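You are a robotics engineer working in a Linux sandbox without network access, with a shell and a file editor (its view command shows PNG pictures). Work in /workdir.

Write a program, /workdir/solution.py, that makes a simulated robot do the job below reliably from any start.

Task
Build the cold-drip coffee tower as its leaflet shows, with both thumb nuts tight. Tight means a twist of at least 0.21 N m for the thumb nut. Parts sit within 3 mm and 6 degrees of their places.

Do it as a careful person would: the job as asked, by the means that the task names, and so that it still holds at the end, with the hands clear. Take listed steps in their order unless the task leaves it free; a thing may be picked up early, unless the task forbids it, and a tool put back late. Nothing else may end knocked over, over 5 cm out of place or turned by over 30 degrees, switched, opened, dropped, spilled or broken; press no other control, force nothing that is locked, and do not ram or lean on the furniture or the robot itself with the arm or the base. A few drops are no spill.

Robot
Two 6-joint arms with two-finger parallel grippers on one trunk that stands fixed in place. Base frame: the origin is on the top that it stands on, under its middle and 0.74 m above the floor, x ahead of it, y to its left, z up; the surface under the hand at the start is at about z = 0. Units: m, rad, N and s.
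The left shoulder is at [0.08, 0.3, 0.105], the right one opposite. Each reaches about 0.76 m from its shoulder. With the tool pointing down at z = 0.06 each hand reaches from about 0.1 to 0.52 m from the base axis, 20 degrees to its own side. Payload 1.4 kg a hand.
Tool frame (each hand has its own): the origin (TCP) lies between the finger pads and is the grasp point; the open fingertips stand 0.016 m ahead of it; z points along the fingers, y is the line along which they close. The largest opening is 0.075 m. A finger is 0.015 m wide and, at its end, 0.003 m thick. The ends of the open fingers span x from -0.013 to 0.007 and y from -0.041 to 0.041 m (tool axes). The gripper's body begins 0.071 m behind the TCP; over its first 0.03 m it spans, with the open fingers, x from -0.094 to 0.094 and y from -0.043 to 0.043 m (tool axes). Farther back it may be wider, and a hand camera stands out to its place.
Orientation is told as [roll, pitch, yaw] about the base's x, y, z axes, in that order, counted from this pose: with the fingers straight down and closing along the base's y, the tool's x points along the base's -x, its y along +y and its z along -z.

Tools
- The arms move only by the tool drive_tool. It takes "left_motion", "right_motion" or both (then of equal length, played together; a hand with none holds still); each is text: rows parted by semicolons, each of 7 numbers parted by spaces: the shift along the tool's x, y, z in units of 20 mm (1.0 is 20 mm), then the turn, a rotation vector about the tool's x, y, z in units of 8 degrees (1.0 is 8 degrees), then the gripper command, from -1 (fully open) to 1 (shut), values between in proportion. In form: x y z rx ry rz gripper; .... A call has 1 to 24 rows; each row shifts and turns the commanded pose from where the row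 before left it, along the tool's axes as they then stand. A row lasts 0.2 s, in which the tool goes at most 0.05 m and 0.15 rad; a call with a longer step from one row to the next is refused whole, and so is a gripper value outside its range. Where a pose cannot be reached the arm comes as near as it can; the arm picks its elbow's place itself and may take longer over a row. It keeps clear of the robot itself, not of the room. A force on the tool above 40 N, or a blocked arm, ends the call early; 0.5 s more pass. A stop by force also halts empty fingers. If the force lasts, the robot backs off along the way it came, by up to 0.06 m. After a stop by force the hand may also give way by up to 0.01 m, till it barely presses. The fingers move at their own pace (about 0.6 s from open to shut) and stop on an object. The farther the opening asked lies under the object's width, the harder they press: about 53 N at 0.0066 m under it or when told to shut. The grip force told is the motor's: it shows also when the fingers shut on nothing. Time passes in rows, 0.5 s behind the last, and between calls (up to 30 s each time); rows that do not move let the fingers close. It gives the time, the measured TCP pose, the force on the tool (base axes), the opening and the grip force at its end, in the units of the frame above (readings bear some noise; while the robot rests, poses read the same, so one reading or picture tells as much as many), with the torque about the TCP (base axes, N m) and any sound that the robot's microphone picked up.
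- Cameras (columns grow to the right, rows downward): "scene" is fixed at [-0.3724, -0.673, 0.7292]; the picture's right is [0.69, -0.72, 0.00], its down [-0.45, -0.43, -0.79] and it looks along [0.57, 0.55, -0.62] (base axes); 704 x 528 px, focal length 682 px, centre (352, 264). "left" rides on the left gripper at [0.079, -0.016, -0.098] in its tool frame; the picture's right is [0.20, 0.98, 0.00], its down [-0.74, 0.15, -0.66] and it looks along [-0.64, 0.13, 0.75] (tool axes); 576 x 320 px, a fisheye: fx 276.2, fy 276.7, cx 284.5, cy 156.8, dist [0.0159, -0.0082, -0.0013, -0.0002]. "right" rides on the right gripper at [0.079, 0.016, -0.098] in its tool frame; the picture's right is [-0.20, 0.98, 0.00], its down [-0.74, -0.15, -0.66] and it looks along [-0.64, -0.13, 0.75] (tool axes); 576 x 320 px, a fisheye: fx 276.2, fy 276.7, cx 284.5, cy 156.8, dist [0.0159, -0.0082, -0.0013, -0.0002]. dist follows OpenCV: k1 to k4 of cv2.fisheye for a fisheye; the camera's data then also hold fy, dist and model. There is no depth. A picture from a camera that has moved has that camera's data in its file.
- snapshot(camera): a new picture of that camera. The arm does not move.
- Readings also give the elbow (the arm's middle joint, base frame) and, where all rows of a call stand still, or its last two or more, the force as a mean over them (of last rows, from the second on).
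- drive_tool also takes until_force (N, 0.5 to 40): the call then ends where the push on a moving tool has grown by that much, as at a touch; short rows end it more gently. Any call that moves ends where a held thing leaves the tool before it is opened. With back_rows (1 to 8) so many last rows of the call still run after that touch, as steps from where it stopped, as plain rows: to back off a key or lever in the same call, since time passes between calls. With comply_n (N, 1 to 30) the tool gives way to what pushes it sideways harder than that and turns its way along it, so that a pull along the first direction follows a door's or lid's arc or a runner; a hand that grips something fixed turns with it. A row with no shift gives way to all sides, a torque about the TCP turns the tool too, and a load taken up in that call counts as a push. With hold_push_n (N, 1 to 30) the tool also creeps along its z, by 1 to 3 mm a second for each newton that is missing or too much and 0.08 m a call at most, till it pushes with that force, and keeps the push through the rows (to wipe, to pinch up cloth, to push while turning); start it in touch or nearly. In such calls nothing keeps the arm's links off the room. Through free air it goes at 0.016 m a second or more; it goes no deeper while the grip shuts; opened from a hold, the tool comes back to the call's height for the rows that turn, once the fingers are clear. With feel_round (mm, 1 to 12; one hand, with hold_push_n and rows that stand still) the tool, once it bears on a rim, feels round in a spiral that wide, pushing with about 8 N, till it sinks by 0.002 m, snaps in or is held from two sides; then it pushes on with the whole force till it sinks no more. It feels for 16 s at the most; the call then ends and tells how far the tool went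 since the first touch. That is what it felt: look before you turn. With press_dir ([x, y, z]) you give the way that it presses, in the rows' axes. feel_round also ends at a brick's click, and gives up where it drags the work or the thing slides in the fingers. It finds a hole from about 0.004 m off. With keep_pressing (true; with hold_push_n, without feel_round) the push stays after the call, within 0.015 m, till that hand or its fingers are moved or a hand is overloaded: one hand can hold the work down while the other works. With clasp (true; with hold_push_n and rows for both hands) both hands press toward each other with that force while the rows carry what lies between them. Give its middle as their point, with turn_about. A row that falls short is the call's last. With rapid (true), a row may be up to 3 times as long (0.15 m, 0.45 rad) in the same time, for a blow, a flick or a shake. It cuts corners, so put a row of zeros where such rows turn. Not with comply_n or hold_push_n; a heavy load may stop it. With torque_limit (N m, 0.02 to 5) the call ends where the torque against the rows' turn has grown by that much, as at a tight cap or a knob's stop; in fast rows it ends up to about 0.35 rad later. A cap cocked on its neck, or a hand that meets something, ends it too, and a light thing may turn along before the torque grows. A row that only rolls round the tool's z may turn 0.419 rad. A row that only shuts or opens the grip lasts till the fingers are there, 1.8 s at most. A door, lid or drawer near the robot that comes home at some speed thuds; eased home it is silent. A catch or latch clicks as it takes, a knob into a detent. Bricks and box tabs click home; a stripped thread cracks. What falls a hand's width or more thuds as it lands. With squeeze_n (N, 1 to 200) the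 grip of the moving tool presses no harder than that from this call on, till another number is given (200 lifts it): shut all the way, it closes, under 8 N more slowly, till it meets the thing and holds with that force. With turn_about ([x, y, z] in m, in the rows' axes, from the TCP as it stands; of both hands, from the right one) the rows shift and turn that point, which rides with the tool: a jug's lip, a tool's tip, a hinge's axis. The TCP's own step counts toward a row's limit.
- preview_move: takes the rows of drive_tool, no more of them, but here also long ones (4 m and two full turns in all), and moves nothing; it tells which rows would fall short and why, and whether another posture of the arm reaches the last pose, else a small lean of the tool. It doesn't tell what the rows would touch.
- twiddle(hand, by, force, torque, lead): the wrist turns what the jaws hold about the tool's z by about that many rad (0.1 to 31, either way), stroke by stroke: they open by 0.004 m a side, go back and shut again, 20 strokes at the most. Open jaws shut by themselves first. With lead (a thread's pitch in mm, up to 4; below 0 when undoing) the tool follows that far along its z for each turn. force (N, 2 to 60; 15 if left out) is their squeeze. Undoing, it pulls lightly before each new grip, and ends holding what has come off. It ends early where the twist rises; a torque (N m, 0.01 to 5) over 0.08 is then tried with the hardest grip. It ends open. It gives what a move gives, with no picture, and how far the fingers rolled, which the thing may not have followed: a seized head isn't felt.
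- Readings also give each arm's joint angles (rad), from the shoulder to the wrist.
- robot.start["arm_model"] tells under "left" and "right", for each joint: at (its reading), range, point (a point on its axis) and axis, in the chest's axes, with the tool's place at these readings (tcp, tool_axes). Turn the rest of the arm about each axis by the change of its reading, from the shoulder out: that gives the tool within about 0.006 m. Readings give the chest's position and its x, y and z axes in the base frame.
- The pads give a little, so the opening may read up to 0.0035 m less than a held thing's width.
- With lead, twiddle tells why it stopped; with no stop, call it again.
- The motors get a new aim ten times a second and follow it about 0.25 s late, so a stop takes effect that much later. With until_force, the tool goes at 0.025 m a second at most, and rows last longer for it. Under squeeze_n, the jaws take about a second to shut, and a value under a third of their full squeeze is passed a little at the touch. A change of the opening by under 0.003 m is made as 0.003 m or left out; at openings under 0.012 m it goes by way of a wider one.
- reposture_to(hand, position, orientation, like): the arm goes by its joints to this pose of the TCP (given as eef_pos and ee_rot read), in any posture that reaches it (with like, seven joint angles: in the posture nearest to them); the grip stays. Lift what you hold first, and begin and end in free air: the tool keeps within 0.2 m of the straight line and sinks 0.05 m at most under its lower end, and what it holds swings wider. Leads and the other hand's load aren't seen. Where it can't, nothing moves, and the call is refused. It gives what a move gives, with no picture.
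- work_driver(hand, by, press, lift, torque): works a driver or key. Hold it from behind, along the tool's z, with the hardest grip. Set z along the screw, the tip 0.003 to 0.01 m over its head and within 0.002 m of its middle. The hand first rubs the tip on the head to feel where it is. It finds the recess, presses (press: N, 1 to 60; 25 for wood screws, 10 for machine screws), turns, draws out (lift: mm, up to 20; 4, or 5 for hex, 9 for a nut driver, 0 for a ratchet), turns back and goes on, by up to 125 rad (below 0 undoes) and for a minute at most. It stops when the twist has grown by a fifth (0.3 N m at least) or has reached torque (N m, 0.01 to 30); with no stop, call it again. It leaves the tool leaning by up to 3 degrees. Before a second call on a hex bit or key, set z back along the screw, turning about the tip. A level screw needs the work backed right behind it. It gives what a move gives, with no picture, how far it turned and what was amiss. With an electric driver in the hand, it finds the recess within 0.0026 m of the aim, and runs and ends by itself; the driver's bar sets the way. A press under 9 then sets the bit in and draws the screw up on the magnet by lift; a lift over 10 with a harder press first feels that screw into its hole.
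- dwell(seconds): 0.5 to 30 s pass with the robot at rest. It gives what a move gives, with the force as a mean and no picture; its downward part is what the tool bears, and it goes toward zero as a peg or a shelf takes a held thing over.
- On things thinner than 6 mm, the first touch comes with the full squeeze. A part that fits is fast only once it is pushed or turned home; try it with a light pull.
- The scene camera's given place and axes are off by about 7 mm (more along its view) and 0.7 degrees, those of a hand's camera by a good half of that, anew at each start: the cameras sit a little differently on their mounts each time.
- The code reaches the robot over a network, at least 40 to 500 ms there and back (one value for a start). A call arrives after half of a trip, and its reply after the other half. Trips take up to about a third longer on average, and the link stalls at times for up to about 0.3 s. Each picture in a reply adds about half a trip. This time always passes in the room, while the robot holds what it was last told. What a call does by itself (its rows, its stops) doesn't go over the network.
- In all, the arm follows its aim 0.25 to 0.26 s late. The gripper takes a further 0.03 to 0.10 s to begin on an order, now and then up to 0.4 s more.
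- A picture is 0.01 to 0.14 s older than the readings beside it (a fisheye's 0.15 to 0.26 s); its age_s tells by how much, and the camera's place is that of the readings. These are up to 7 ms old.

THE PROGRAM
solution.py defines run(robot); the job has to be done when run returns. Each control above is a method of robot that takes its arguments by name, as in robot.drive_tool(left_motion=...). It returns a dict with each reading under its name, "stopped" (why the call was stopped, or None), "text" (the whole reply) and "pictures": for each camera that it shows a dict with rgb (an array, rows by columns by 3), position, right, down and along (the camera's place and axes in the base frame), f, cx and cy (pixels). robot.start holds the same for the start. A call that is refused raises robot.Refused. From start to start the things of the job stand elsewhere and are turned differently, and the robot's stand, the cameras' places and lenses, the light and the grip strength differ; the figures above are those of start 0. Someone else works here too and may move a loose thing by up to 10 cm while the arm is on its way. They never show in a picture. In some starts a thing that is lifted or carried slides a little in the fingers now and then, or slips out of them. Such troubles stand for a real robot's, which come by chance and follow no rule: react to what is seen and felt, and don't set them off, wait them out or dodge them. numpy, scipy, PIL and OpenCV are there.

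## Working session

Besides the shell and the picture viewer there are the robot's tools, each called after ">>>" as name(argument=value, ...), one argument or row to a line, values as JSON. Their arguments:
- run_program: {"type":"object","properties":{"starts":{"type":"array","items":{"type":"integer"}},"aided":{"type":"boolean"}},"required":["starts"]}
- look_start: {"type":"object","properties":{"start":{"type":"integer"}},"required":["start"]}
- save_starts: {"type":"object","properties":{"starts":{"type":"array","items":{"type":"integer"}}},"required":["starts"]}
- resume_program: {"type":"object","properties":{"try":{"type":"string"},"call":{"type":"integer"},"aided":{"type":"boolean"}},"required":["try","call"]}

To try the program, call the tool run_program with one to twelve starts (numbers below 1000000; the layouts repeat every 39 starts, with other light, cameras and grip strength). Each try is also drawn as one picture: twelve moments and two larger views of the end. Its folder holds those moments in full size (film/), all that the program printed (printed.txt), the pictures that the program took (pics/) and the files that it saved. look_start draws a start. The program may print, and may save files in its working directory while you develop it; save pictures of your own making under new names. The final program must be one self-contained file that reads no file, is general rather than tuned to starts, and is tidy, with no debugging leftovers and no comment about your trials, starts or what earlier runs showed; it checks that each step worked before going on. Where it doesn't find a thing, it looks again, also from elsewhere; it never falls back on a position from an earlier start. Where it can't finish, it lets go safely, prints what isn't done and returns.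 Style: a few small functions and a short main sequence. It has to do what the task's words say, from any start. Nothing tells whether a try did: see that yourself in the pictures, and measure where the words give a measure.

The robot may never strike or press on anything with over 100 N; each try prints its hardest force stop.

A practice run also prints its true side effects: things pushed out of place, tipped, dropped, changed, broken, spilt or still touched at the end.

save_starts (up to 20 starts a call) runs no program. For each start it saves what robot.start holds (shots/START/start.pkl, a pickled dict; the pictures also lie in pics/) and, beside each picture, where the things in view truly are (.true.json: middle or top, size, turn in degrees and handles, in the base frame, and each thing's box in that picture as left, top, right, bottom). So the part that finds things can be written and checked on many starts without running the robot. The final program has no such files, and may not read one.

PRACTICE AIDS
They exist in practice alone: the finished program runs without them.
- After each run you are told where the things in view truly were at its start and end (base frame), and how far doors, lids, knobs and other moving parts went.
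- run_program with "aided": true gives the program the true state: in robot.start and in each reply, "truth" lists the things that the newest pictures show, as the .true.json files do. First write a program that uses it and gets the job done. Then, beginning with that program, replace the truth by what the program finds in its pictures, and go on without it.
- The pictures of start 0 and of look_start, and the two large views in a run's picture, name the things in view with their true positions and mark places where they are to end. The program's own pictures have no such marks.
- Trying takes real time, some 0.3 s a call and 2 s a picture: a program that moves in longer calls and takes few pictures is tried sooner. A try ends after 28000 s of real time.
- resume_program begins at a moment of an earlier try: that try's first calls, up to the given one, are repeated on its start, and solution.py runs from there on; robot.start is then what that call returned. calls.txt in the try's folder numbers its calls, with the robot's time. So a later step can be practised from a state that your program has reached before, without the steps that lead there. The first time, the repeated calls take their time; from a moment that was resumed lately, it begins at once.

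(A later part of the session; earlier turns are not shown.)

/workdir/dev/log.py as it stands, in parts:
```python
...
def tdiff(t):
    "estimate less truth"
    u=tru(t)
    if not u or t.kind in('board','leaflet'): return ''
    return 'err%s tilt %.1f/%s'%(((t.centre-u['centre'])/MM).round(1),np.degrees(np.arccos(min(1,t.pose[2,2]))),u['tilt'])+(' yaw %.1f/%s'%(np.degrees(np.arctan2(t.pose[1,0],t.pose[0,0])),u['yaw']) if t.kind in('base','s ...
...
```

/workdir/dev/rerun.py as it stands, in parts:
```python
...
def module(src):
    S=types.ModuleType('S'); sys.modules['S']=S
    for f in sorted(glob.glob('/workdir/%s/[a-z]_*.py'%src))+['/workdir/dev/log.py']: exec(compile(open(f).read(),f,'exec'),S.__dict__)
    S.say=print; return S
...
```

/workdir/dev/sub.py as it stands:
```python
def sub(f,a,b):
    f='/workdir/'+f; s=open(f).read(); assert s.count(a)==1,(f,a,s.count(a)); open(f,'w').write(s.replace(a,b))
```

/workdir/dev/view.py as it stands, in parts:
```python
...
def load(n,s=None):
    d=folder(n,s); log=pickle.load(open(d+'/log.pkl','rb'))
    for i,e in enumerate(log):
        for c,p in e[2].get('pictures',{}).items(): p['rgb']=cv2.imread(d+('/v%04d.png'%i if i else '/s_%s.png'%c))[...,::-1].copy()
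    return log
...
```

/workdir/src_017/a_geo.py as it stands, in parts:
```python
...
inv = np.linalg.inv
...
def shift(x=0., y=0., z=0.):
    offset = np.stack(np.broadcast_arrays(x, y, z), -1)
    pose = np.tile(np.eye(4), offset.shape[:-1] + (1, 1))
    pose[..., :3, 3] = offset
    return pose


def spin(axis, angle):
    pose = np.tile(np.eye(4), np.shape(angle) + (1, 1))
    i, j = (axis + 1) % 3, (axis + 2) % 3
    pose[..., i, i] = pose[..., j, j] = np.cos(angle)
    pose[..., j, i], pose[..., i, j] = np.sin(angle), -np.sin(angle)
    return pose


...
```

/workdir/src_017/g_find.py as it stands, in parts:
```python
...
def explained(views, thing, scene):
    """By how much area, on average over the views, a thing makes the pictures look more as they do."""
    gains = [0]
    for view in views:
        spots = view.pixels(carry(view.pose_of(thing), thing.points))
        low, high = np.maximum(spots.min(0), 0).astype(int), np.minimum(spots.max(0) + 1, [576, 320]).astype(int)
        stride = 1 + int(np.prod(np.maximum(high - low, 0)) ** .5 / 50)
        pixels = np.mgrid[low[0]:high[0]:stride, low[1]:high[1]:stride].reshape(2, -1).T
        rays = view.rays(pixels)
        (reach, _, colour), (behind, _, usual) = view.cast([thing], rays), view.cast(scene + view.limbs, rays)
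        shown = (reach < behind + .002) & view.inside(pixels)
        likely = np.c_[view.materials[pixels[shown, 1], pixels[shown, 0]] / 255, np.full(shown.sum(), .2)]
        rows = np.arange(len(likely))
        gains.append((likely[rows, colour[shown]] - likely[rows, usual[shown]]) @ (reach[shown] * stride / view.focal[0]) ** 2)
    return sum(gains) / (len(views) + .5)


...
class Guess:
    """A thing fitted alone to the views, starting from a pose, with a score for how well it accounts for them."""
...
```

```bash
cd /workdir; cat src/i_work.py src/j_nuts.py src/y_job.py src/z_run.py
```

```text
# ---------------------------------------------------------------- taking and putting

# Doubts in mm and degrees: of a part in the fingers, in the tool's axes, and of the tower after a touch.
GRIPPED, SLIPPED, JOGGED = (1.5, .3, 1.5, .5, 2, .5), (1.5, .1, 1.5, .2, 2, .2), (1.5, 1.5, .2, .4, .4, .8)


def park(rig, arm):
    """Takes an arm out of the way; the other one first, if that blocks it."""
    try:
        rig.travel(arm, mirrored(arm, PARK), None if arm.held else SHUT)
    except Trouble:
        for each in rig.other(arm), arm:
            rig.travel(each, mirrored(each, PARK), None if each.held else SHUT)


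def confirm(rig, *needed):
    """Makes sure that the last pictures showed the needed things, and missed none of the loose ones."""
    for thing in rig.things:
        count, support = rig.support[thing]
        if count > 50 and support < .29 if thing in needed else thing.missed > 14 and not thing.holder and thing.kind not in FIXTURES:
            rig.lose(thing)
            raise Trouble('the %s is not where it was' % thing.kind)


def track(rig, thing, pivot, *arms):
    """Looks at a part that may have slid up or down, or swung about the y axis of a pivot."""
    def catch(views):
        scene = [each for each in rig.things + rig.fixed if each is not thing]
        best = Guess(thing.kind, thing.pose, views, scene)
        if best.views and best.support < .42:
            swings = pivot @ spin(1, np.array([0, -.2, .2, -.4, .4])) @ inv(pivot) @ thing.pose
            tries = [Guess(thing.kind, shift(z=z) @ pose, views, scene) for z in np.arange(-.042, .03, .007) for pose in swings]
            best = max([best] + [guess for guess in tries if guess.support > best.support + .08], key=lambda guess: guess.support)
        if best.support > .3 and abs(carry(best.thing.pose, thing.points) - carry(thing.pose, thing.points))[:, 2].mean() > .003:
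            thing.local = thing.local @ inv(thing.pose) @ best.thing.pose
            rig.loosen(thing, 1.5, fresh=True)

    rig.look(*arms, first=catch)


def inspect(rig, thing):
    """Settles the pose of a part that was not seen clearly, with close pictures from several sides."""
    arm, views = rig.arms[int(thing.centre[1] < 0)], []
    park(rig, rig.other(arm))
    for heading in np.arange(4) * np.pi / 4:
        rig.travel(arm, vantage(rig, arm, [thing.centre], across=spin(2, heading)[:3, 0], slope=.7), SHUT)
        views.append(rig.snap(arm))
        rig.absorb(views[-1:])
    for view in views:
        view.locate()
    scene = [each for each in rig.things + rig.fixed if each is not thing]
    thing.local, thing.unclear = polished(Guess(thing.kind, thing.pose, views, scene), scene, rig.rng).thing.pose, False
    if thing.kind == 'nut' and abs(thing.pose[2, 2]) > .8:
        thing.local = max(thing.pose, flipped(thing), key=lambda pose: bore_shade(views, pose) + .15 * pose[2, 2])
    rig.loosen(thing, 1, fresh=True)


def gripping(arm):
    return abs(arm.width + .001 - arm.grasp.width) < .004


def feel(rig, arm):
    """Makes sure that a held part is still between the fingers."""
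    if not gripping(arm):
        thing = arm.held
        rig.lose(thing)
        raise Trouble('the %s is not between the fingers' % thing.kind)


def watch(rig, arm, *others):
    """Measures how a part sits in the fingers; gives how far it has slid since it was taken."""
    feel(rig, arm)
    rig.doubt(arm.held, SLIPPED, inv(arm.held.local))
    track(rig, arm.held, arm.pose, arm, *others)
    step = step_of(arm.held.local @ arm.grasp.pose)
    return np.hypot(norm(step[:3]), .03 * norm(step[3:]))


def fitting(kind):
    """The points of a part, in its own frame, that have to meet the tower exactly."""
    return np.array([[-.075, 0, 0], [.075, 0, 0]] if kind == 'shelf' else [[0, 0, .01 * (kind == 'flask')]])


def threaded(rig, thing):
    x, y, z = carry(inv(rig.one('base').pose) @ thing.pose, fitting(thing.kind)).T
    return ((np.hypot(abs(x) - .075, y) < .005) & (z < .215)).any()


def take(rig, grasp):
    """Grips a part and, unless it is on a rod, lifts it; tells whether it is well held."""
    _, arm, thing, pose, width = grasp
    park(rig, rig.other(arm))
    high = solve(arm.stand, backed(thing.pose @ pose, .11))
    if rig.space(arm, [spread(width)])(high) > .012:
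        rig.travel(arm, high, spread(width))
        rig.look(arm)
        confirm(rig)
    rig.travel(arm, solve(arm.stand, backed(thing.pose @ pose, .05)), spread(width))
    rig.loosen(thing, 1)
    for distance, tolerance in (.04, .002), (0, .001):
        rig.look(arm)
        confirm(rig, thing)
        goal = backed(thing.pose @ pose, distance)
        rig.slide(arm, goal, pace=.6)
        rig.creep(arm, goal, [goal[:3, 3]], tolerance)
    rig.look(arm)
    confirm(rig, thing)
    rig.grip(arm, 0, squeeze_n=200)
    off = step_of(inv(arm.pose) @ thing.pose @ pose) * [1, 0, 1, 0, 1, 0]
    thing.rested, arm.held, arm.grasp, thing.holder, thing.local = thing.pose, thing, grasp, arm, nudge(off) @ inv(pose)
    rig.doubt(thing, GRIPPED, inv(thing.local), fresh=True)
    feel(rig, arm)
    if not threaded(rig, thing):
        rig.slide(arm, shift(z=.035) @ arm.pose, pace=.6, free=False)
    if watch(rig, arm) > .009 or rig.support[thing][1] < .3:
        rig.slide(arm, thing.rested @ inv(thing.local), pace=.5, free=False)
        release(rig, arm, thing.rested)
        raise Trouble('the %s slid in the fingers' % thing.kind)


def release(rig, arm, pose):
    """Opens the fingers, draws them back and looks whether the part has come to rest in this pose."""
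    thing, pivot = arm.held, arm.pose
    rig.grip(arm, spread(arm.grasp.width))
    arm.held, thing.holder, thing.local, thing.missed = None, None, pose, 0
    rig.loosen(thing, 1.2, fresh=True)
    rig.doubt(rig.one('base'), JOGGED)
    rig.slide(arm, backed(arm.pose, .045), pace=.7, free=False)
    track(rig, thing, pivot, *rig.arms)
    confirm(rig, thing)


def way_down(rig, arm, seat):
    """The cost of putting the held part in a seat, the best turn about its axis, and how far above it to let go."""
    spins, width = turns(seat.kind), arm.grasp.width
    costs, drops = put_costs(lone_space(rig, arm, width, spread(width)), seat.pose @ spins @ inv(arm.held.local), seat)
    return costs.min(), spins[costs.argmin()], drops[costs.argmin()]


def set_down(rig, arm, seats=()):
    """Puts the held part on the board: in one of some seats, or else wherever there is room."""
    thing, as_held = arm.held, nudge(step_of(arm.held.pose) * [0, 0, 0, 1, 1, 1])
    for ways in attitudes(thing.kind)[:1], attitudes(thing.kind), [as_held]:
        seats = [*seats, *sorted(free_seats(rig, thing, ways), key=lambda seat: norm(seat.centre - thing.centre))]
    for seat in seats:
        cost, turn, _ = way_down(rig, arm, seat)
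        if cost < np.inf:
            park(rig, rig.other(arm))
            rig.travel(arm, solve(arm.stand, seat.above(.02) @ seat.pose @ turn @ inv(thing.local)))
            watch(rig, arm)
            rig.slide(arm, seat.above(-.001) @ seat.pose @ turn @ inv(thing.local), pace=.4, free=False)
            return release(rig, arm, seat.pose @ turn)
    raise Trouble('no place to set the %s down' % thing.kind)


def enter(rig, arm, seat, turn, drop):
    """Lines the held part up over its seat, with the other camera watching; tells whether it went in."""
    thing, watcher, base, spots = arm.held, rig.other(arm), seat.holder, fitting(seat.kind)

    def part(height):
        return seat.above(height) @ seat.pose @ turn

    def tool(height):
        return part(height) @ inv(thing.local)

    sweep = [tool(seat.rim + .02), tool(seat.rim), tool((seat.rim + drop) / 2), tool(drop), backed(tool(drop), .045)]
    sweep = [each for q in solve(arm.stand, np.array(sweep)) if np.isfinite(q).all() for each in arm.things(q, OPEN)]
    rig.travel(arm, solve(arm.stand, tool(seat.rim + .02)))
    rig.travel(watcher, vantage(rig, watcher, carry(part(seat.rim), spots), sweep, arm.pose[:3, 2]))
    entry = max(seat.rim - .011, drop)
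    for _ in range(4):
        if watch(rig, arm, watcher) > .016 or rig.support[thing][1] < .25:
            return False
        confirm(rig, base)
        rig.slide(arm, tool(seat.rim + .005), pace=.5)
        for tolerance in .001, .0007:
            rig.creep(arm, tool(seat.rim + .003), carry(part(seat.rim + .003), spots), tolerance)
            rig.look(arm, watcher)
        rig.slide(arm, tool(entry - .001), pace=.3, free=False)
        rig.doubt(base, JOGGED)
        watch(rig, arm, watcher)
        if (carry(inv(seat.pose) @ thing.pose, spots) - spots)[:, 2].max() < (seat.rim + entry) / 2:
            return True
        rig.slide(arm, tool(seat.rim + .012), pace=.5, free=False)
        rig.doubt(base, JOGGED)
    return False


def put(rig, arm, seat):
    """Puts the held part in its seat in the tower, or back on the board if it does not go in."""
    thing = arm.held
    cost, turn, drop = way_down(rig, arm, seat)
    if threaded(rig, thing):
        turn = max(turns(seat.kind), key=lambda turn: np.trace(inv(thing.pose) @ seat.pose @ turn))
    elif cost == np.inf or not enter(rig, arm, seat, turn, drop):
        set_down(rig, arm)
        raise Trouble('the %s did not go in' % thing.kind)
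    low = seat.above(max(drop, .001)) @ seat.pose @ turn
    if (inv(low) @ thing.pose)[2, 3] > .002:
        rig.slide(arm, low @ inv(thing.local), pace=.8, free=False)
        rig.doubt(seat.holder, JOGGED)
        watch(rig, arm, rig.other(arm))
        if not threaded(rig, thing):
            rig.creep(arm, low @ inv(thing.local), [low[:3, 3]], .0008)
    release(rig, arm, seat.pose @ turn)


def sits(thing, seat, play=.002):
    """Whether a part is in a seat; a nut may be anywhere on the thread."""
    local = inv(seat.pose) @ thing.pose
    x, y, z = (carry(local, fitting(seat.kind)) - fitting(seat.kind) * np.sign(local[0, 0]) ** [1, 0, 0]).T
    return thing.kind == seat.kind and np.hypot(x, y).max() < play + .0006 and local[2, 2] > np.cos(5 * DEG) and (
        -.0095 < z[0] < .003 if seat.kind == 'nut' else abs(z).max() < play)


def mount(rig, step):
    """Makes one try at getting a part into its seat; gives the part if it is there."""
    seat = seat_of(rig, step)
    parts = [thing for thing in rig.things if thing.kind == step.kind and thing.holder is not seat.holder]
    if not any(arm.held for arm in rig.arms) and not any(sits(thing, seat) for thing in parts):
        parts = [thing for thing in parts if threaded(rig, thing)] or parts
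        for thing in parts:
            if thing.unclear:
                inspect(rig, thing)
        grasp = best_grasps(rig, parts, seat)[0]
        if grasp.cost == np.inf:
            grasp, stopover = detour(rig, parts, seat)
            take(rig, grasp)
            return set_down(rig, grasp.arm, [stopover])
        take(rig, grasp)
    for arm in rig.arms:
        if arm.held:
            put(rig, arm, seat)
    for thing in parts:
        if sits(thing, seat):
            rig.fasten(thing, seat.holder)
            return thing
    raise Trouble('the %s does not sit right' % step.kind)


# ---------------------------------------------------------------- the thumb nuts

NUT, PITCH, SEATED = .0276, .00125, .205
# The twist as read includes up to 0.17 N m of the joints' friction: a reading that is enough, and one that is plenty.
ENOUGH, PLENTY = .4, .5
CLOCK = spin(2, -np.arange(0, 360, 5) * DEG)


def longest(good):
    """The length and start of the longest unbroken run in a cycle."""
    return max((np.argmin(np.r_[np.roll(good, -i), False]), i) for i in range(len(good)))


def on_rod(nut, height=None):
    """The frame of a nut on its rod, square with the base."""
    return nut.holder.pose @ shift(.075 * np.sign(nut.local[0, 3]), 0, height or nut.local[2, 3])


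def sweep(rig, nut):
    """For a long clockwise stroke round a nut: its angle, the arm and its first tool pose in the nut's frame.

    The hands cannot point straight down at that height, so they lean and swing round the rod.
    The less they lean, the better their cameras see the nut.
    """
    options = []
    for arm in rig.arms:
        space = lone_space(rig, arm, NUT, NUT + .014, skip=[nut])
        for tilt in range(35, 70, 5):
            tools, ease = CLOCK @ shift(z=.0135) @ pointing(0, tilt * DEG) @ shift(MM, 0, -.01), np.full(len(CLOCK), 9.)
            for poses in on_rod(nut) @ tools, on_rod(nut, SEATED) @ tools, backed(on_rod(nut) @ tools, .025):
                ease = tighter(space, poses, ease)
            length, start = longest(ease > .5)
            merit = (length - 1) * (1 - (tilt / 70 - .4) ** 2) * rig.rng.uniform(1, 1 + rig.setbacks / 3)
            options.append((merit, (length - 1) * 5 * DEG, arm, tools[start]))
    return max(options, key=lambda option: option[0])[1:]


def wring(rig, arm, nut, path):
    """Turns a nut slowly, till the twist is plenty or grows no more; gives its peak."""
    aims, twists = arm.aims(paced(path, .3)), [0]
    for i in range(0, len(aims), 4):
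        rig.drive({arm: aims[i:i + 4]})
        twists.append(arm.torque[2] + np.cross((arm.pose - on_rod(nut))[:3, 3], arm.force)[2])
        if twists[-1] > PLENTY or twists[-2] > max(ENOUGH, twists[-1] - .03):
            break
    rig.relax(arm)
    rig.twists = twists  # DEV
    return max(twists)


def stroke(rig, arm, nut, angle, firm):
    """Grips a nut, turns it and lets go. A firm stroke presses the tower down meanwhile, and gives the twist."""
    rig.grip(arm, 0, squeeze_n=200 if firm else 15)
    if abs(arm.width + .0015 - NUT) > .004:
        raise Trouble('the nut is not between the fingers')
    axis, before, angles = on_rod(nut), arm.pose, np.linspace(0, min(angle, 1.2) if firm else angle, 40)
    sink = PITCH * angles / (2 * np.pi) + firm * np.minimum(.02 * angles, .004)
    path = solve(arm.stand, axis @ shift(z=-sink) @ spin(2, -angles) @ inv(axis) @ before)
    path, twist = path[:max(2, np.argmin(np.r_[arm.slack(path) > .02, False]))], 0
    with suppress(Stopped):
        twist = wring(rig, arm, nut, path) if firm else rig.follow(arm, path, pace=1.25, free=False) or 0
    turned = -step_of(inv(axis) @ arm.pose @ inv(before) @ axis)[5]
    rig.turned = turned  # DEV
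    rig.grip(arm, NUT + .014)
    nut.local = shift(z=-PITCH * turned / (2 * np.pi)) @ nut.local
    rig.doubt(nut, (.05, .05, .15, .1, .1, .1))
    rig.doubt(nut.holder, np.multiply(JOGGED, 1 + firm))
    return twist


def screw(rig, nut):
    """Runs a nut down its thread with a light grip, then turns it firmly till two strokes have found it tight."""
    angle, arm, start = sweep(rig, nut)
    if angle < 15 * DEG:
        raise Trouble('no room to turn the nut')
    park(rig, rig.other(arm))
    rig.travel(arm, solve(arm.stand, backed(on_rod(nut) @ start, .025)), NUT + .014)
    rig.look(arm)
    twists, free_turn = [0], (nut.local[2, 3] - SEATED) / PITCH * 2 * np.pi
    for turned in np.arange(0, 1.2 * free_turn + 20, angle):
        rig.slide(arm, on_rod(nut) @ start, pace=1.25)
        rig.look(arm)
        confirm(rig, nut.holder)
        rig.creep(arm, on_rod(nut) @ start, [(on_rod(nut) @ start)[:3, 3]], .0012)
        firm = nut.local[2, 3] < SEATED + .0008 or turned > 1.1 * free_turn or twists[-1] > ENOUGH - .1
        twists.append(stroke(rig, arm, nut, angle, firm))
        if min(twists[-2:]) > ENOUGH or min(twists[-4:]) > ENOUGH - .05:
            rig.slide(arm, backed(arm.pose, .025), pace=.7)
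            return nut
    raise Trouble('the nut does not get tight')


# ---------------------------------------------------------------- the job

def look_around(rig):
    """Pictures from all round by each empty hand, from other places each time."""
    views = []
    for arm in rig.arms:
        if not arm.held:
            park(rig, rig.other(arm))
            for q in mirrored(arm, SURVEY + rig.rng.normal(0, .12, SURVEY.shape)):
                if rig.space(arm, [SHUT])(q) > .02:
                    rig.travel(arm, q, SHUT)
                    views.append(rig.snap(arm))
            park(rig, arm)
    return views


def search(rig, views):
    """Looks in the views for the things whose places are not known, the large ones first."""
    if rig.things:
        rig.absorb(views)
        for thing in list(rig.things):
            if rig.support[thing][0] > 60 and rig.support[thing][1] < .3 and not thing.holder and thing.kind not in FIXTURES:
                rig.lose(thing)
    for kinds, needs in (['board'], [.1]), (['leaflet', 'base'], [.48, .3]), (SHAPES, [.48, .36]):
        for need in needs:
            if any(thing.kind in kinds for thing in rig.lost) and find(rig, views, kinds, need):
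                rig.absorb(views, 6)


def take_stock(rig):
    """Calibrates the arms and the cameras' colours, and finds the things on the table."""
    views = rig.survey()
    rig.covariance = 4 * calibrate(rig.arms, views)
    for arm in rig.arms:
        arm.gains = balance([view for view in views if view.arm is arm])
    rig.lost = [Thing(kind, shift()) for kind in ['board', 'leaflet', 'base'] + [step.kind for step in STEPS]]
    search(rig, views)


def back_off(rig, arm):
    """Opens an empty hand and draws it away from whatever is near."""
    if arm.opening < SHUT:
        rig.grip(arm, min(arm.width + .016, OPEN))
    away = straight(arm, arm.pose, backed(arm.pose, .04))
    if rig.space(arm)(arm.q) < .005 and (arm.slack(away) > 0).all():
        rig.follow(arm, away, pace=.6, free=False)


def recover(rig):
    """Gets the hands clear after a setback, and looks for whatever has gone missing."""
    for arm in rig.arms:
        if arm.held and not gripping(arm):
            rig.lose(arm.held)
        if not arm.held:
            back_off(rig, arm)
    if rig.lost:
        search(rig, look_around(rig))
    if rig.lost:
        raise Trouble('the %s is not in sight' % rig.lost[0].kind)


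def persist(rig, action, subject):
    """Repeats an action till it gives a result."""
    for rig.setbacks in range(10):
        try:
            if rig.setbacks or rig.lost:
                recover(rig)
            result = action(rig, subject)
            if result:
                return result
        except (Trouble, ValueError) as trouble:
            print('Setback at the %s: %s.' % (subject.kind, trouble))
    raise Trouble('too many setbacks at the %s' % subject.kind)


def review(rig, parts):
    """Looks the tower over with both hands; gives the steps whose parts are not in their seats."""
    base = rig.one('base')
    for part in parts.values():
        rig.loosen(part, .5)
        part.missed = 0
    for height in .22, .1:
        for arm in rig.arms:
            park(rig, rig.other(arm))
            rig.travel(arm, vantage(rig, arm, carry(base.pose, np.array([[-.075, 0, height], [.075, 0, height]])), across=base.pose[:3, 0]), SHUT)
            rig.look(arm)
    return [step for step, part in parts.items() if part.missed > 14 or not sits(part, seat_of(rig, step), .003)]


def withdraw(rig, arm):
    """Lets go of any part where it cannot fall, and takes the arm out of the way."""
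    try:
        if arm.held and not threaded(rig, arm.held):
            set_down(rig, arm)
        arm.held = None
        back_off(rig, arm)
        park(rig, arm)
    except Trouble as trouble:
        print('The %s arm stays where it is: %s.' % (arm.name, trouble))


def run(robot):
    rig, parts = Rig(robot), {}
    try:
        take_stock(rig)
        for step in STEPS:
            part = persist(rig, mount, step)
            parts[step] = persist(rig, screw, part) if step.kind == 'nut' else part
        undone = review(rig, parts)
    except Trouble as trouble:
        print('Giving up: %s.' % trouble)
        undone = STEPS[len(parts):]
    for arm in rig.arms:
        withdraw(rig, arm)
    print('Not done: %s.' % ', '.join(step.kind for step in undone) if undone else 'The tower is built.')
```

```bash
cd /workdir; cat mk.sh; cat dev/rerun.py; cat dev/log.py; cat dev/dumpt.py; cat dev/fake.py; cat dev/lg.sh dev/st.sh
```

```text
#!/bin/sh
# mk.sh [experiment] : builds solution.py
cd /workdir
if [ -n "$1" ]; then cat src/[a-z]_*.py dev/log.py dev/$1.py > solution.py; else cat src/[a-z]_*.py | grep -v '# DEV' > solution.py; fi
# exact replay of a logged run from a checkpoint with the code of that run (src_NNN); stops at a call and hands over the live state
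import sys,types,glob,pickle,numpy as np,cv2
sys.path.insert(0,'/workdir/dev')
from view import sheet,folder
np.set_printoptions(precision=4,suppress=True,linewidth=200)
def module(src):
    S=types.ModuleType('S'); sys.modules['S']=S
    for f in sorted(glob.glob('/workdir/%s/[a-z]_*.py'%src))+['/workdir/dev/log.py']: exec(compile(open(f).read(),f,'exec'),S.__dict__)
    S.say=print; return S
class Halt(BaseException): pass
class Tape:
    class Refused(Exception): pass
    def __init__(s,d,i,stop,hook): s.d,s.i,s.stop,s.hook=d,i,stop,hook; s.log=pickle.load(open(d+'/log.pkl','rb')); s.truth=None; s.off=None
    def __getattr__(s,name):
        def call(**k):
            s.i+=1
            if s.i>s.stop: raise Halt
            n,kk,r,_=s.log[s.i]; assert n==name,(s.i,n,name)
            if kk!=k and not s.off: s.off=s.i; print('differs from',s.i)
            s.truth=r.get('truth',s.truth)
            if s.hook: s.hook(s.i,name,k,r)
            return dict(r,pictures={c:dict(p,rgb=cv2.imread(s.d+'/v%04d.png'%s.i)[...,::-1].copy()) for c,p in r.get('pictures',{}).items()})
        return call
def rerun(S,n,s,stop,hook=None,box=None):
    "runs till the call after `stop` is about to be made; gives the rig and the frames' locals"
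    d=folder(n,s); data=max([c for c in (pickle.load(open(f,'rb')) for f in glob.glob(d+'/ck_*.pkl')) if c[2]<stop],key=lambda c:c[2])
    tape=S.L=Tape(d,data[2],stop,hook); rig,parts=S.restore(tape,data); todo=list(parts)
    if box is not None: box.append(rig)
    try:
        for step in S.STEPS:
            part=todo.pop(0)[1] if todo else S.persist(rig,S.mount,step)
            if step.kind=='nut': todo.pop(0) if todo else S.persist(rig,S.screw,part)
    except Halt:
        tb=sys.exc_info()[2]; F={}
        while tb: F[tb.tb_frame.f_code.co_name]=dict(tb.tb_frame.f_locals); tb=tb.tb_next
        return rig,F
def overlay(S,v,things,scene,k=6,at=None,r=45,gam=.8):
    v.locate(); o=S.Outline(v,things,scene); o.search(4); m=cv2.resize((255*(v.rgb/255.)**gam).astype('u1'),None,fx=k,fy=k,interpolation=cv2.INTER_CUBIC)
    good=((o.strength*np.exp(-o.found**2)).sum(1)>.15)
    for p,g in zip(o.pixels,good): cv2.circle(m,tuple(((p+.5)*k*16-8).round().astype(int)),20,(0,255,0) if g else (255,0,0),-1,cv2.LINE_AA,4)
    if at is not None:
        c=(v.pixels(np.array([at]))[0]*k).astype(int).clip(-200,3600); r*=k; m=np.pad(m,((r+900,r+1900),(r+900,r+900),(0,0)))[c[1]+900:c[1]+900+2*r,c[0]+900:c[0]+900+2*r]
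    return np.ascontiguousarray(m[::-1,::-1])
def watch_looks(S,f):
    "calls f(rig,views,call) after each absorb"
    real=S.Rig.absorb
    def absorb(rig,views,*a):
        real(rig,views,*a); f(rig,views,rig.robot.i)
    S.Rig.absorb=absorb


import pickle, time, traceback, json, os
CAP=[2900]
class Logged:
    """dev only: logs every call and keeps the pictures"""
    def __init__(s,robot):
        s.robot=robot; s.start=robot.start; s.Refused=robot.Refused; s.truth=robot.start.get('truth'); s.t0=time.time()
        s.log=[('start',{},dict(robot.start,pictures={c:dict(p,rgb=None) for c,p in robot.start.get('pictures',{}).items()}),None)]; s.out=open('out.txt','w'); s.clock=0
        for c,p in robot.start.get('pictures',{}).items(): cv2.imwrite('s_%s.png'%c,p['rgb'][...,::-1])
    def say(s,*a): print('[%d t=%.0f r=%.0f]'%(len(s.log)-1,s.clock,time.time()-s.t0),*a,file=s.out,flush=True)
    def __getattr__(s,name):
        def call(**k):
            if s.clock>CAP[0]: raise TimeoutError('dev cap')
            r=getattr(s.robot,name)(**k); s.truth=r.get('truth',s.truth); s.clock=r.get('clock',s.clock)
            for c,p in r.get('pictures',{}).items(): cv2.imwrite('v%04d.png'%len(s.log),p['rgb'][...,::-1])
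            s.log.append((name,k,dict(r,pictures={c:dict(p,rgb=None) for c,p in r.get('pictures',{}).items()}),None))
            ex=[l for l in r['text'].split('\n') if l and not l.startswith(('left_','right_','chest','clock','taken','left joints allow','right joints allow','head pan'))]
            if ex: s.say('   #',name,ex)
            return r
        return call
    def save(s): pickle.dump(s.log,open('log.pkl','wb'))
KINDS={'tower base':'base','coffee carafe':'carafe','spacer tube':'tube','tower shelf':'shelf','grounds cylinder':'grounds','coffee strainer':'strainer','water flask':'flask','flask lid':'lid','thumb nut':'nut','blue work board':'board','coffee tower leaflet':'leaflet'}
def true_things(truth):
    out=[]
    for t in truth:
        if t['name'] not in KINDS: continue
        k=KINDS[t['name']]; yaw=t['yaw']*DEG+(np.pi/2 if k in('board','leaflet') else 0)
        out.append(Thing(k,shift(*t['centre'])@spin(2,yaw)@shift(z=-t['size'][2]/2))); out[-1].truth=t
    return out
def mmdeg(p): return (step_of(p)/np.repeat([MM,DEG],3)).round(1).tolist()
def tru(t):
    T=[u for u in (L.truth or []) if KINDS.get(u['name'])==t.kind]
    return min(T,key=lambda u:norm(t.centre-u['centre']),default=None)
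def tdiff(t):
    "estimate less truth"
    u=tru(t)
    if not u or t.kind in('board','leaflet'): return ''
    return 'err%s tilt %.1f/%s'%(((t.centre-u['centre'])/MM).round(1),np.degrees(np.arccos(min(1,t.pose[2,2]))),u['tilt'])+(' yaw %.1f/%s'%(np.degrees(np.arctan2(t.pose[1,0],t.pose[0,0])),u['yaw']) if t.kind in('base','shelf') else '')
FOCUS=[None]
def last(): return [e[2] for e in L.log[-30:] if 'left_force' in e[2]][-1]
def trace():
    G=globals()
    def wrap(owner,name,after,before=None):
        f=getattr(owner,name) if owner else G[name]
        def g(*a,**k):
            n=len(L.log)
            if before: before(*a,**k)
            r=f(*a,**k)
            if after: after(r,len(L.log)-n,*a,**k)
            return r
        setattr(owner,name,g) if owner else G.__setitem__(name,g)
    def looked(r,n,rig,*arms,**k):
        t=FOCUS[0]; b=rig.one('base'); s=lambda t:'%d/%.2f'%rig.support.get(t,(0,0))
        if t is None: return
        rel=inv(b.pose)@t.pose; near=abs(rel[1,3])<.02 and abs(rel[0,3])<.1
        say('  look',''.join(a.name[0] for a in arms),t.kind,s(t),tdiff(t),*(('| at',(rel[:3,3]/MM).round(1),'lean',(rel[:2,2]/DEG).round(1),'yaw %.1f'%np.degrees(np.arctan(rel[1,0]/rel[0,0])) if t.kind=='shelf' else '','| base',s(b),tdiff(b)) if near else ()),
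            *['MISS %s %.0f %s'%(x.kind,x.missed,s(x)) for x in rig.things if x.missed>4 and x.kind not in FIXTURES])
    def stroked(r,n,rig,arm,nut,*a,**k):
        e=[e[2] for e in L.log[-n:-1] if e[0]=='drive_tool'][-1]; u=tru(nut) or {}; b=tru(nut.holder) or {}
        say('  STROKE %.0f'%np.degrees(rig.turned),'firm' if a[1] else 'free','z %.2f'%(nut.local[2,3]/MM),'w',e[arm.name+'_gripper_width'],e[arm.name+'_grasp_force'],'F',e[arm.name+'_force'],'M',e[arm.name+'_wrist_torque'][2],'before: nut',u.get('centre'),u.get('yaw'),'base',b.get('centre'),b.get('yaw'),b.get('tilt'),'TW',(np.array(rig.twists[1:])*100).round().astype(int).tolist() if a[1] else '')
    def stock(r,n,rig,*a): say('STOCK lost',[t.kind for t in rig.lost],'; '.join('%s %.2f%s %s'%(t.kind,rig.support.get(t,(0,0))[1],'?'*int(t.unclear),tdiff(t)) for t in rig.things))
    wrap(Rig,'look',looked)
    wrap(Rig,'creep',lambda r,n,rig,arm,goal,pts,tol:say('  creep',n,'miss',((carry(arm.pose@inv(goal),np.array(pts))-pts)/MM).round(1).tolist()))
    wrap(Rig,'slide',lambda r,n,rig,arm,goal,**k:say('  slide miss',((arm.pose-goal)[:3,3]/MM).round(1),'F',last()[arm.name+'_force']))
    wrap(Rig,'grip',lambda r,n,rig,arm,o,**k:say('  grip',arm.name[0],'%.1f -> %.1f'%(o/MM,arm.width/MM),last()[arm.name+'_grasp_force']))
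    wrap(Rig,'lose',None,lambda rig,t:say('LOSE',t.kind,t.missed,rig.support.get(t),tdiff(t)))
    wrap(None,'take',lambda r,n,rig,g:say('  held off plan',mmdeg(g.thing.local@g.pose)),lambda rig,g:(FOCUS.__setitem__(0,g.thing),say('TAKE',g.thing.kind,g.arm.name,'cost %.1f'%g.cost,'at',g.pose[:3,3]/MM,'t %.0f'%np.degrees(np.arccos(-g.pose[2,2])))))
    wrap(None,'enter',lambda r,n,*a:say(' ENTERED',r),lambda rig,arm,seat,turn,drop,*a:say(' ENTER',seat.kind,'drop',drop))
    wrap(None,'release',None,lambda rig,arm,pose:say(' RELEASE off',mmdeg(inv(pose)@arm.held.pose)))
    wrap(None,'set_down',None,lambda *a:say('SET DOWN'))
    wrap(None,'inspect',lambda r,n,rig,t:say(' INSPECTED',t.kind,tdiff(t)),lambda rig,t:say('INSPECT',t.kind,tdiff(t)))
    wrap(None,'sweep',lambda r,n,*a:say(' SWEEP %.0f'%np.degrees(r[0]),r[1].name,'t %.0f'%np.degrees(np.arccos(-r[2][2,2]))))
    wrap(None,'stroke',stroked); wrap(None,'search',stock)
    wrap(None,'recover',None,lambda rig:say('RECOVER',rig.setbacks))
    wrap(None,'review',lambda r,n,rig,parts:say('REVIEW',r,'; '.join('%s %s m%.0f'%(p.kind,((p.local[:3,3]/MM)-[s.x,0,s.seat]).round(1),p.missed) for s,p in parts.items())))
    def persisted(r,n,rig,action,subject):
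        PARTS.append((action.__name__,r)); say('DONE',action.__name__,subject.kind,'setbacks',rig.setbacks,tdiff(r),(r.local[:3,3]/MM).round(1)); checkpoint(rig,len(PARTS))
    wrap(None,'persist',persisted); wrap(None,'take_stock',lambda r,n,rig:checkpoint(rig,0))
    G['print']=lambda *a,**k:(PRINT(*a,**k),k or say('PRINT',*a,traceback.format_exc() if isinstance(__import__('sys').exc_info()[1],ValueError) else ''))
PARTS=[]; PRINT=print
def checkpoint(rig,tag):
    memo={}
    def enc(o):
        if isinstance(o,(Arm,Thing,Rig)):
            if id(o) not in memo:
                memo[id(o)]=[type(o).__name__,None]; memo[id(o)][1]={k:enc(v) for k,v in vars(o).items() if k not in('solids','points','middle','robot','guesses','found')}
            return ('@',id(o))
        if isinstance(o,Grasp): return ('G',[enc(x) for x in o])
        if isinstance(o,(list,tuple)): return ('L',[enc(x) for x in o])
        if isinstance(o,dict): return ('D',[(enc(k),enc(v)) for k,v in o.items()])
        return o
    root=enc([rig,PARTS]); pickle.dump((root,memo,len(L.log)-1),open('ck_%s.pkl'%tag,'wb')); say('CHECKPOINT',tag,'cpu %.0f'%time.process_time(),'MB',__import__('resource').getrusage(0).ru_maxrss//1024); L.save()
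def restore(robot,data):
    root,memo,_=data; objs={i:object.__new__(globals()[c]) for i,(c,_) in memo.items()}
    def dec(o):
        if not isinstance(o,tuple): return o
        return objs[o[1]] if o[0]=='@' else Grasp(*map(dec,o[1])) if o[0]=='G' else [dec(x) for x in o[1]] if o[0]=='L' else {dec(k):dec(v) for k,v in o[1]}
    for i,(c,v) in memo.items():
        if c in('Thing','Seat'): Thing.__init__(objs[i],v['kind'],None)
        vars(objs[i]).update({k:dec(x) for k,x in v.items()})
    rig,parts=dec(root); rig.robot=robot; rig.support={k:tuple(v) for k,v in rig.support.items()}; return rig,parts
def resumed(data):
    "makes run() go on from a checkpoint"
    G=globals(); rig,parts=restore(L,data); real,todo=G['persist'],list(parts); PARTS.extend(parts)
    Rig.__init__=lambda self,robot:vars(self).update(vars(rig)); G['take_stock']=lambda rig:None
    G['persist']=lambda *a:todo.pop(0)[1] if todo else real(*a)
main=final=run
def run(robot):
    global say, L
    np.set_printoptions(precision=4,suppress=True,linewidth=200)
    L=Logged(robot); say=L.say
    try: trace(); main(L)
    except Exception: say(traceback.format_exc()); PRINT('CRASH')
    L.save()
# in-hand movements between looks, and states at which the tracker jumped
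import sys; sys.path.insert(0,'/workdir/dev')
from rerun import *
import re
S=module('src_017'); look=S.Rig.look; last={}
def look2(rig,*arms,first=None):
    F=sys._getframe(1).f_locals
    def f2(views):
        t=F['thing']; tape=rig.robot; rig.robot=None; rig.guesses=[]; blob=pickle.dumps((rig,t,F['pivot'],views,tape.truth)); rig.robot=tape; p=t.local
        first(views)
        if t.local is not p: open('cases/t_%d_%04d.pkl'%(s,tape.i),'wb').write(blob); print(s,tape.i,'JUMP',t.kind,'held' if t.holder else 'free',S.mmdeg(S.inv(p)@t.local),S.tdiff(t),flush=True)
    look(rig,*arms,first=first and f2)
    for a in rig.arms:
        t=a.held
        if t:
            c=S.carry(t.local,t.middle[None])[0]
            if last.get('g') is a.grasp and S.norm(c-last['c'])>.0025: print(s,rig.robot.i,'moved',t.kind,'tool',((c-last['c'])*1e3).round(1),'world z %.1f'%(1e3*a.pose[2,:3]@(c-last['c'])),'turn',S.mmdeg(t.local@S.inv(last['l']))[4],S.tdiff(t),flush=True)
            last.update(g=a.grasp,c=c,l=t.local)
S.Rig.look=look2
def noscrew(rig,nut): raise Halt
S.screw=noscrew
for s in map(int,sys.argv[1:]):
    cks=sorted(c[2] for c in (pickle.load(open(f,'rb')) for f in glob.glob(folder(17,s)+'/ck_*.pkl')))
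    for a,b in zip(cks,cks[1:]):
        try: rerun(S,17,s,b)
        except Exception as e: print(s,a,'err',repr(e)[:100])
# kinematic stand-in for the robot, to test programs offline (no vision: fit is stubbed)
import sys; sys.path.insert(0,'/workdir/dev')
from plantest import *
from scipy.spatial.transform import Rotation
class Fake:
    class Refused(Exception): pass
    def __init__(s,start):
        s.start=dict(start); s.r={k:v for k,v in start.items() if k!='pictures'}; s.r['clock']=0; s.T={}; s.plan={h:S.shift(.06,.3*k,.105) for h,k in S.SIDES.items()}; s.width=lambda h:0
        for h in s.plan:
            T=S.shift(*start[h+'_eef_pos']); T[:3,:3]=Rotation.from_euler('xyz',start[h+'_ee_rot']).as_matrix(); s.T[h]=T@S.DOWN
        s.q={h:S.solve(s.plan[h],s.T[h]) for h in s.T}; s.rng=np.random.default_rng(1)
    def drive_tool(s,**k):
        for h in s.T:
            if h+'_motion' not in k: continue
            rows=np.array([r.split() for r in k[h+'_motion'].split(';')],float); assert len(rows)<=24
            d=np.array([7,14,16,14,14,14])*1e-3*(1+.1*s.rng.normal(size=6))
            for r in rows:
                st=r[:6]*np.repeat([.02,8*S.DEG],3)
                assert S.norm(st[:3])<=.05 and S.norm(st[3:])<=.15,'ROW TOO LONG'
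                s.T[h]=s.T[h]@S.nudge(st); a=S.solve(s.plan[h],s.T[h]); assert np.isfinite(a).all(); s.q[h]=np.clip(s.q[h],a-d,a+d)
            T=S.frames(s.plan[h],s.q[h])[-1]
            s.r[h+'_eef_pos']=T[:3,3].tolist(); s.r[h+'_ee_rot']=Rotation.from_matrix((T@S.DOWN)[:3,:3]).as_euler('xyz').tolist(); w=(1-rows[-1,6])/2*.075; s.r[h+'_gripper_width']=w if w>1e-4 else s.width(h)
        s.r['clock']+=.2*len(rows)+.8
        return dict(s.r,stopped='torque' if 'torque_limit' in k and s.tight() else None,text='')
    def reposture_to(s,hand,**k): s.T[hand]=S.frames(s.plan[hand],s.q[hand])[-1]; return dict(s.r,stopped=None,text='')
    def snapshot(s,camera): s.r['clock']+=.4; return dict(pictures={camera:s.start['pictures'][camera]},text='',stopped=None)
def faked(n):
    import os; os.makedirs('/tmp/fk',exist_ok=True); os.chdir('/tmp/fk')
    rig=setup(n); F=Fake(rig.robot.start); S.L=rig.robot=S.Logged(F); S.say=S.L.say; S.cv2.imwrite=lambda *a:0; S.fit=lambda v,t,s,a,c,r:(c,{x:(200,.7,.7) for x in t})
    take=S.take
    def tk(rig,g,*a): F.width=lambda h:g.width-.001; return take(rig,g,*a)
    S.take=tk; stroke=S.stroke
    def st(rig,arm,nut,*a):
        F.width=lambda h:.026; F.tight=lambda:nut.local[2,3]<.2052; r=stroke(rig,arm,nut,*a); nut.local[2,3]=max(.205,nut.local[2,3]-.001); return .5 if a[1] and F.tight() else r
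    S.stroke=st; S.trace()
    for a in rig.arms: rig.follow(a,S.between(a.q,a.q-[0,0,.65,0,0,0])); rig.grip(a,.004)
    return rig
if __name__=='__main__':
    rig=faked(int(sys.argv[1])); S.Rig.__init__=lambda self,robot:vars(self).update(vars(rig)); S.take_stock=lambda r:None
    S.final(S.L); print(S.L.clock,time.time()-S.L.t0,len(S.L.log))
#!/bin/sh
# lg.sh run start from to
awk -v a=$3 -v b=$4 '{n=substr($1,2)+0} n>=a && n<=b' /workdir/runs/$1_start$2/out.txt | sed 's/ t=[0-9]* r=[0-9]*//; s/np.True_/T/; s/np.False_/F/; s/False/F/g; s/True/T/g; s/[,()]//g; s/  */ /g; s/\[ /[/g; s/; the commanded pose is now the measured one//' | cut -c1-${5:-190}
#!/bin/sh
# st.sh run start : compact stroke log
grep -h 'STROKE\|SWEEP\|PRINT\|DONE.*nut' /workdir/runs/$1_start$2/out.txt | sed 's/STROKE//; s/before: //; s/ t=[0-9]* r=[0-9]*//; s/np.True_/T/; s/np.False_/F/; s/False/F/g; s/True/T/g; s/[,()]//g; s/ w 0.0/ w/; s/  */ /g; s/0\.\([0-9]\)/.\1/g; s/\.0 / /g' | cut -c1-135
```

```bash
cd /workdir; for s in 1 2 3 4 6 16 20 22 24 34 36; do grep -B1 'ENTERED True' runs/017_start$s/out.txt | grep look | sed 's/.*look [lr]* //; s/ [0-9]*\/[0-9.]* err.*| at/ /; s/lean.*//' ; done | sort | awk '{k=$1; $1=""; a[k]=a[k] $0} END {for (k in a) print k, a[k]}' | sed 's/  */ /g; s/\[ /[/g'
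cat > dev/tracktest.py <<'E'
import sys; sys.path.insert(0,'/workdir/dev')
from rerun import *
S=module(sys.argv[1])
class L: pass
S.L=L
for f in sorted(glob.glob('cases/t_*.pkl')):
    rig,t,pivot,views,L.truth=pickle.load(open(f,'rb'))
    scene=[e for e in rig.things+rig.fixed if e is not t]
    g=S.Guess(t.kind,t.pose,views,scene); print(f,t.kind,len(views),'prior',S.tdiff(t))
    sh=lambda g:'sup %.2f expl %.0f %s'%(g.support,1e6*S.explained(views,g.thing,scene),S.tdiff(g.thing))
    print('   here',sh(g))
    if g.support<.42:
        swings=pivot@S.spin(1,np.array([0,-.2,.2,-.4,.4]))@S.inv(pivot)@t.pose
        tries=[S.Guess(t.kind,S.shift(z=z)@p,views,scene) for z in np.arange(-.042,.03,.007) for p in swings]
        for x in sorted(tries,key=lambda g:-g.support)[:3]: print('   sup ',sh(x))
        for x in sorted(tries,key=lambda g:-g.support*S.explained(views,g.thing,scene))[:2]: print('   sco ',sh(x))
E
export OMP_NUM_THREADS=1 OPENBLAS_NUM_THREADS=1; python dev/tracktest.py src_017
```

```text
shelf [0.2 -0.5 206.8] [0.3 -0.5 207.7] [0.4 0.5 207.1] [0.6 -0.4 208.4] [0.7 -0.5 207. ] [0.8 -0.3 206.8] [1. 0.6 209.1] [-0. -0.8 207.7] [-0.1 0.1 208.4] [-0.2 0.8 208.2] [-0.3 0.3 205.4] [-0.3 -0.1 207.8] [-0.4 0.4 208.7] [-0.4 -0.2 207.6] [-0.5 0.6 206.9] [-0.7 1.3 207.4] [-0.9 0.7 207.6] [-1. -0.5 205.9]
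strainer [0. -0.8 141.8] [0.1 0.9 141.7] [0.3 0.8 141.3] [0.5 -1.6 142.7] [0.6 -1.2 141.9] [-0.2 -0.3 141. ] [-0.3 0.3 140.8] [-0.5 -0.1 141.7] [-1.1 -0.1 141.8]
nut [73.7 0.6 214.6] [74.6 -1.4 214. ] [74.9 -0. 214. ] [75.1 -0.2 212.9] [75.3 0.3 214. ] [75.4 0.1 213.2] [-74.5 -0.1 215.3] [-74.6 -0.2 213.6] [-74.8 0.8 213.3] [-75.3 -0.1 213.2] [-75.4 0.4 215.3] [-75.4 0.7 212.8] [-75.6 -0.3 213.1] [-75.7 -0.2 213. ] [-75.9 -0.7 215.3] [-76.6 -0.2 215.5] [-77. 0.1 215.6] [-79.7 -10.2 215.4]
flask [-0.8 -1.6 185.3] [-1.1 0.1 185.3] [-1.1 -0.9 185.6] [-1.4 -1. 185.1] [-1.5 -1.3 185.4]
lid [0.2 0.2 257.3] [0.4 0.4 256.8] [-0.3 -1.8 256.8] [-0.5 -0.7 256.8] [-1.3 0.4 256.4]
tube [66.5 7.8 205.3] [73.8 1.4 208.6] [74.5 0.9 207.1] [74.6 -0. 213.1] [74.6 -1.2 206.3] [74.7 0.2 207.7] [74.7 0.6 208.2] [74.7 -0.5 209.8] [74.8 0.1 207.5] [74.8 1.6 206.7] [74.9 0.1 207.2] [75. -0.4 210.4] [75. -0. 207.] [75.2 -0.9 205.6] [75.3 0.3 207.3] [75.3 -0.4 205.1] [75.6 0.7 209.5] [76.2 -0.5 205.7] [76.3 -0.3 206.5] [-74. -0.2 205.5] [-74.2 0. 205.2] [-74.4 -0. 208.2] [-74.5 -0.7 206.5] [-74.8 0.4 209.7] [-74.8 0.8 206.5] [-75.1 1. 206. ] [-75.1 -0.1 206.7] [-75.2 -0.3 207.4] [-75.2 -0.4 207.2] [-75.3 -0.1 207.2] [-75.4 -0.6 207.7] [-75.5 -0.1 205.8] [-75.6 0.3 208.5] [-75.7 1.3 206.7] [-75.8 0.5 206.7] [-75.9 0.8 207.8] [-76.2 0.1 208.2] [-76.3 -1.3 209.3]
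grounds [0. -0.3 104.1] [0.5 -1. 102.6] [0.7 1. 103.6] [0.9 2. 105.4] [1. -0.2 103.4] [1. -0.3 104.1] [1.4 -0.4 103.1] [-0.6 0.3 103.2] [-1.1 0. 102.8]
carafe [0.4 0.7 25.8] [0.4 -0.3 25.5] [0.8 -1.1 25.9] [0.9 -1.1 25.3] [0.9 -1.6 25.2] [1.1 -1. 25. ] [-0.3 0. 26. ] [-1.2 -0.1 25.5] [-1.9 0.2 25.7] [-2.2 -0.1 25.3]
cases/t_16_0145.pkl tube 2 prior err[2.7 0.8 2.6] tilt 0.6/0
   here sup 0.38 expl 341 err[ 2.5  1.4 -1.1] tilt 1.6/0
   sup  sup 0.39 expl 344 err[ 2.5  0.9 -1.9] tilt 7.4/0
   sup  sup 0.39 expl 350 err[ 2.6  4.1 -1.3] tilt 9.9/0
   sup  sup 0.39 expl 340 err[ 2.5  0.7 -1.7] tilt 1.4/0
   sco  sup 0.39 expl 350 err[ 2.6  4.1 -1.3] tilt 9.9/0
   sco  sup 0.39 expl 344 err[ 2.5  0.9 -1.9] tilt 7.4/0
cases/t_1_0169.pkl shelf 1 prior err[ 3.7 -5.5  3.4] tilt 0.9/4 yaw 176.6/-179.0
   here sup 0.67 expl 1420 err[ 4.7 -5.8  1.5] tilt 3.9/4 yaw 179.4/-179.0
cases/t_20_0148.pkl tube 2 prior err[ 4.8 -3.2  2. ] tilt 0.7/1
   here sup 0.29 expl 354 err[ 4.6 -4.8  2.5] tilt 8.3/1
   sup  sup 0.39 expl 143 err[ 4.8 -5.1 35.1] tilt 1.0/1
   sup  sup 0.39 expl 144 err[ 4.8 -5.4 34.7] tilt 1.7/1
   sup  sup 0.39 expl 151 err[ 4.7 -6.4 33.5] tilt 4.2/1
   sco  sup 0.30 expl 352 err[  5.8  -7.3 -12.6] tilt 9.4/1
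   sco  sup 0.29 expl 361 err[ 5.5 -6.6 -8.1] tilt 8.7/1
cases/t_20_0153.pkl tube 2 prior err[ 3.2 -1.7 33.5] tilt 2.2/4Traceback (most recent call last):
  File "/workdir/dev/tracktest.py", line 11, in <module>
    print('   here',sh(g))
                    ~~^^^
  File "/workdir/dev/tracktest.py", line 10, in <lambda>
    sh=lambda g:'sup %.2f expl %.0f %s'%(g.support,1e6*S.explained(views,g.thing,scene),S.tdiff(g.thing))
                                                       ~~~~~~~~~~~^^^^^^^^^^^^^^^^^^^^^
  File "/workdir/src_017/g_find.py", line 116, in explained
    pixels = np.mgrid[low[0]:high[0]:stride, low[1]:high[1]:stride].reshape(2, -1).T
             ~~~~~~~~^^^^^^^^^^^^^^^^^^^^^^^^^^^^^^^^^^^^^^^^^^^^^^
    nn = _nx.indices(size, typ)
    res = empty((N,) + dimensions, dtype=dtype)
ValueError: negative dimensions are not allowed
```

```bash
cd /workdir; cat dev/sub.py; cat > /tmp/e1.py <<'E'
import sys; sys.path.insert(0,'/workdir/dev')
from sub import sub
sub('src/g_find.py',"""        low, high = np.maximum(spots.min(0), 0).astype(int), np.minimum(spots.max(0) + 1, [576, 320]).astype(int)
        stride = 1 + int(np.prod(np.maximum(high - low, 0)) ** .5 / 50)""","""        low, high = np.clip([spots.min(0), spots.max(0) + 1], 0, [576, 320]).astype(int)
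        stride = 1 + int(np.prod(high - low) ** .5 / 50)""")
E
python /tmp/e1.py; export OMP_NUM_THREADS=1 OPENBLAS_NUM_THREADS=1; python dev/tracktest.py src 2>&1 | tail -n +18
```

```text
def sub(f,a,b):
    f='/workdir/'+f; s=open(f).read(); assert s.count(a)==1,(f,a,s.count(a)); open(f,'w').write(s.replace(a,b))
   here sup 0.24 expl 78 err[ 3.  -1.7 34.3] tilt 2.5/4
   sup  sup 0.53 expl 120 err[ 3.2 -3.1 -0.8] tilt 3.3/4
   sup  sup 0.53 expl 123 err[ 4.3 -2.6  0.1] tilt 8.4/4
   sup  sup 0.52 expl 117 err[ 2.7 -3.4 -1.3] tilt 3.3/4
   sco  sup 0.53 expl 123 err[ 4.3 -2.6  0.1] tilt 8.4/4
   sco  sup 0.53 expl 120 err[ 3.2 -3.1 -0.8] tilt 3.3/4
cases/t_20_1284.pkl lid 2 prior err[ 4.1 -2.4  5.9] tilt 2.2/8
   here sup 0.50 expl 463 err[ 3.5 -2.6  2.6] tilt 7.9/8
cases/t_24_0663.pkl nut 1 prior err[ -4.8 -10.3   1.6] tilt 1.3/1
   here sup 0.45 expl 98 err[ -5.  -10.   -1.8] tilt 6.2/1
cases/t_3_0409.pkl shelf 1 prior err[-2.   3.7  1. ] tilt 1.4/5 yaw 90.0/-91.0
   here sup 0.67 expl 1486 err[-1.6  2.7 -0.3] tilt 5.5/5 yaw 88.5/-91.0
cases/t_4_0329.pkl strainer 2 prior err[-2.6  0.4 -0.2] tilt 0.2/0
   here sup 0.35 expl 165 err[-2.6  0.3 -0.3] tilt 0.4/0
   sup  sup 0.60 expl 191 err[ -2.9  -0.  -10.2] tilt 1.6/0
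   sup  sup 0.46 expl 183 err[ -3.1  -0.1 -13.3] tilt 2.6/0
   sup  sup 0.45 expl 156 err[-2.7 -0.   0.3] tilt 4.8/0
   sco  sup 0.60 expl 191 err[ -2.9  -0.  -10.2] tilt 1.6/0
   sco  sup 0.46 expl 183 err[ -3.1  -0.1 -13.3] tilt 2.6/0
cases/t_6_0649.pkl nut 2 prior err[-5.6 -4.1 -4.5] tilt 0.2/4
   here sup 0.38 expl 106 err[-1.8 -2.8 -0.8] tilt 2.6/4
   sup  sup 0.42 expl 106 err[-2.2 -3.6 -0.7] tilt 1.4/4
   sup  sup 0.41 expl 108 err[-2.7 -3.7  0.2] tilt 4.7/4
   sup  sup 0.40 expl 105 err[-2.4 -3.5 -0.7] tilt 2.9/4
   sco  sup 0.41 expl 108 err[-2.7 -3.7  0.2] tilt 4.7/4
   sco  sup 0.42 expl 106 err[-2.2 -3.6 -0.7] tilt 1.4/4
cases/t_6_0902.pkl lid 2 prior err[-4.  -3.8  0.8] tilt 0.4/0
   here sup 0.35 expl 316 err[-3.5 -4.   3.8] tilt 7.9/0
   sup  sup 0.43 expl 379 err[-4.6 -3.8  1.3] tilt 1.3/0
   sup  sup 0.42 expl 378 err[-4.7 -3.9  1.3] tilt 1.3/0
   sup  sup 0.36 expl 316 err[-3.8 -4.   3.8] tilt 8.1/0
   sco  sup 0.43 expl 379 err[-4.6 -3.8  1.3] tilt 1.3/0
   sco  sup 0.42 expl 378 err[-4.7 -3.9  1.3] tilt 1.3/0
```

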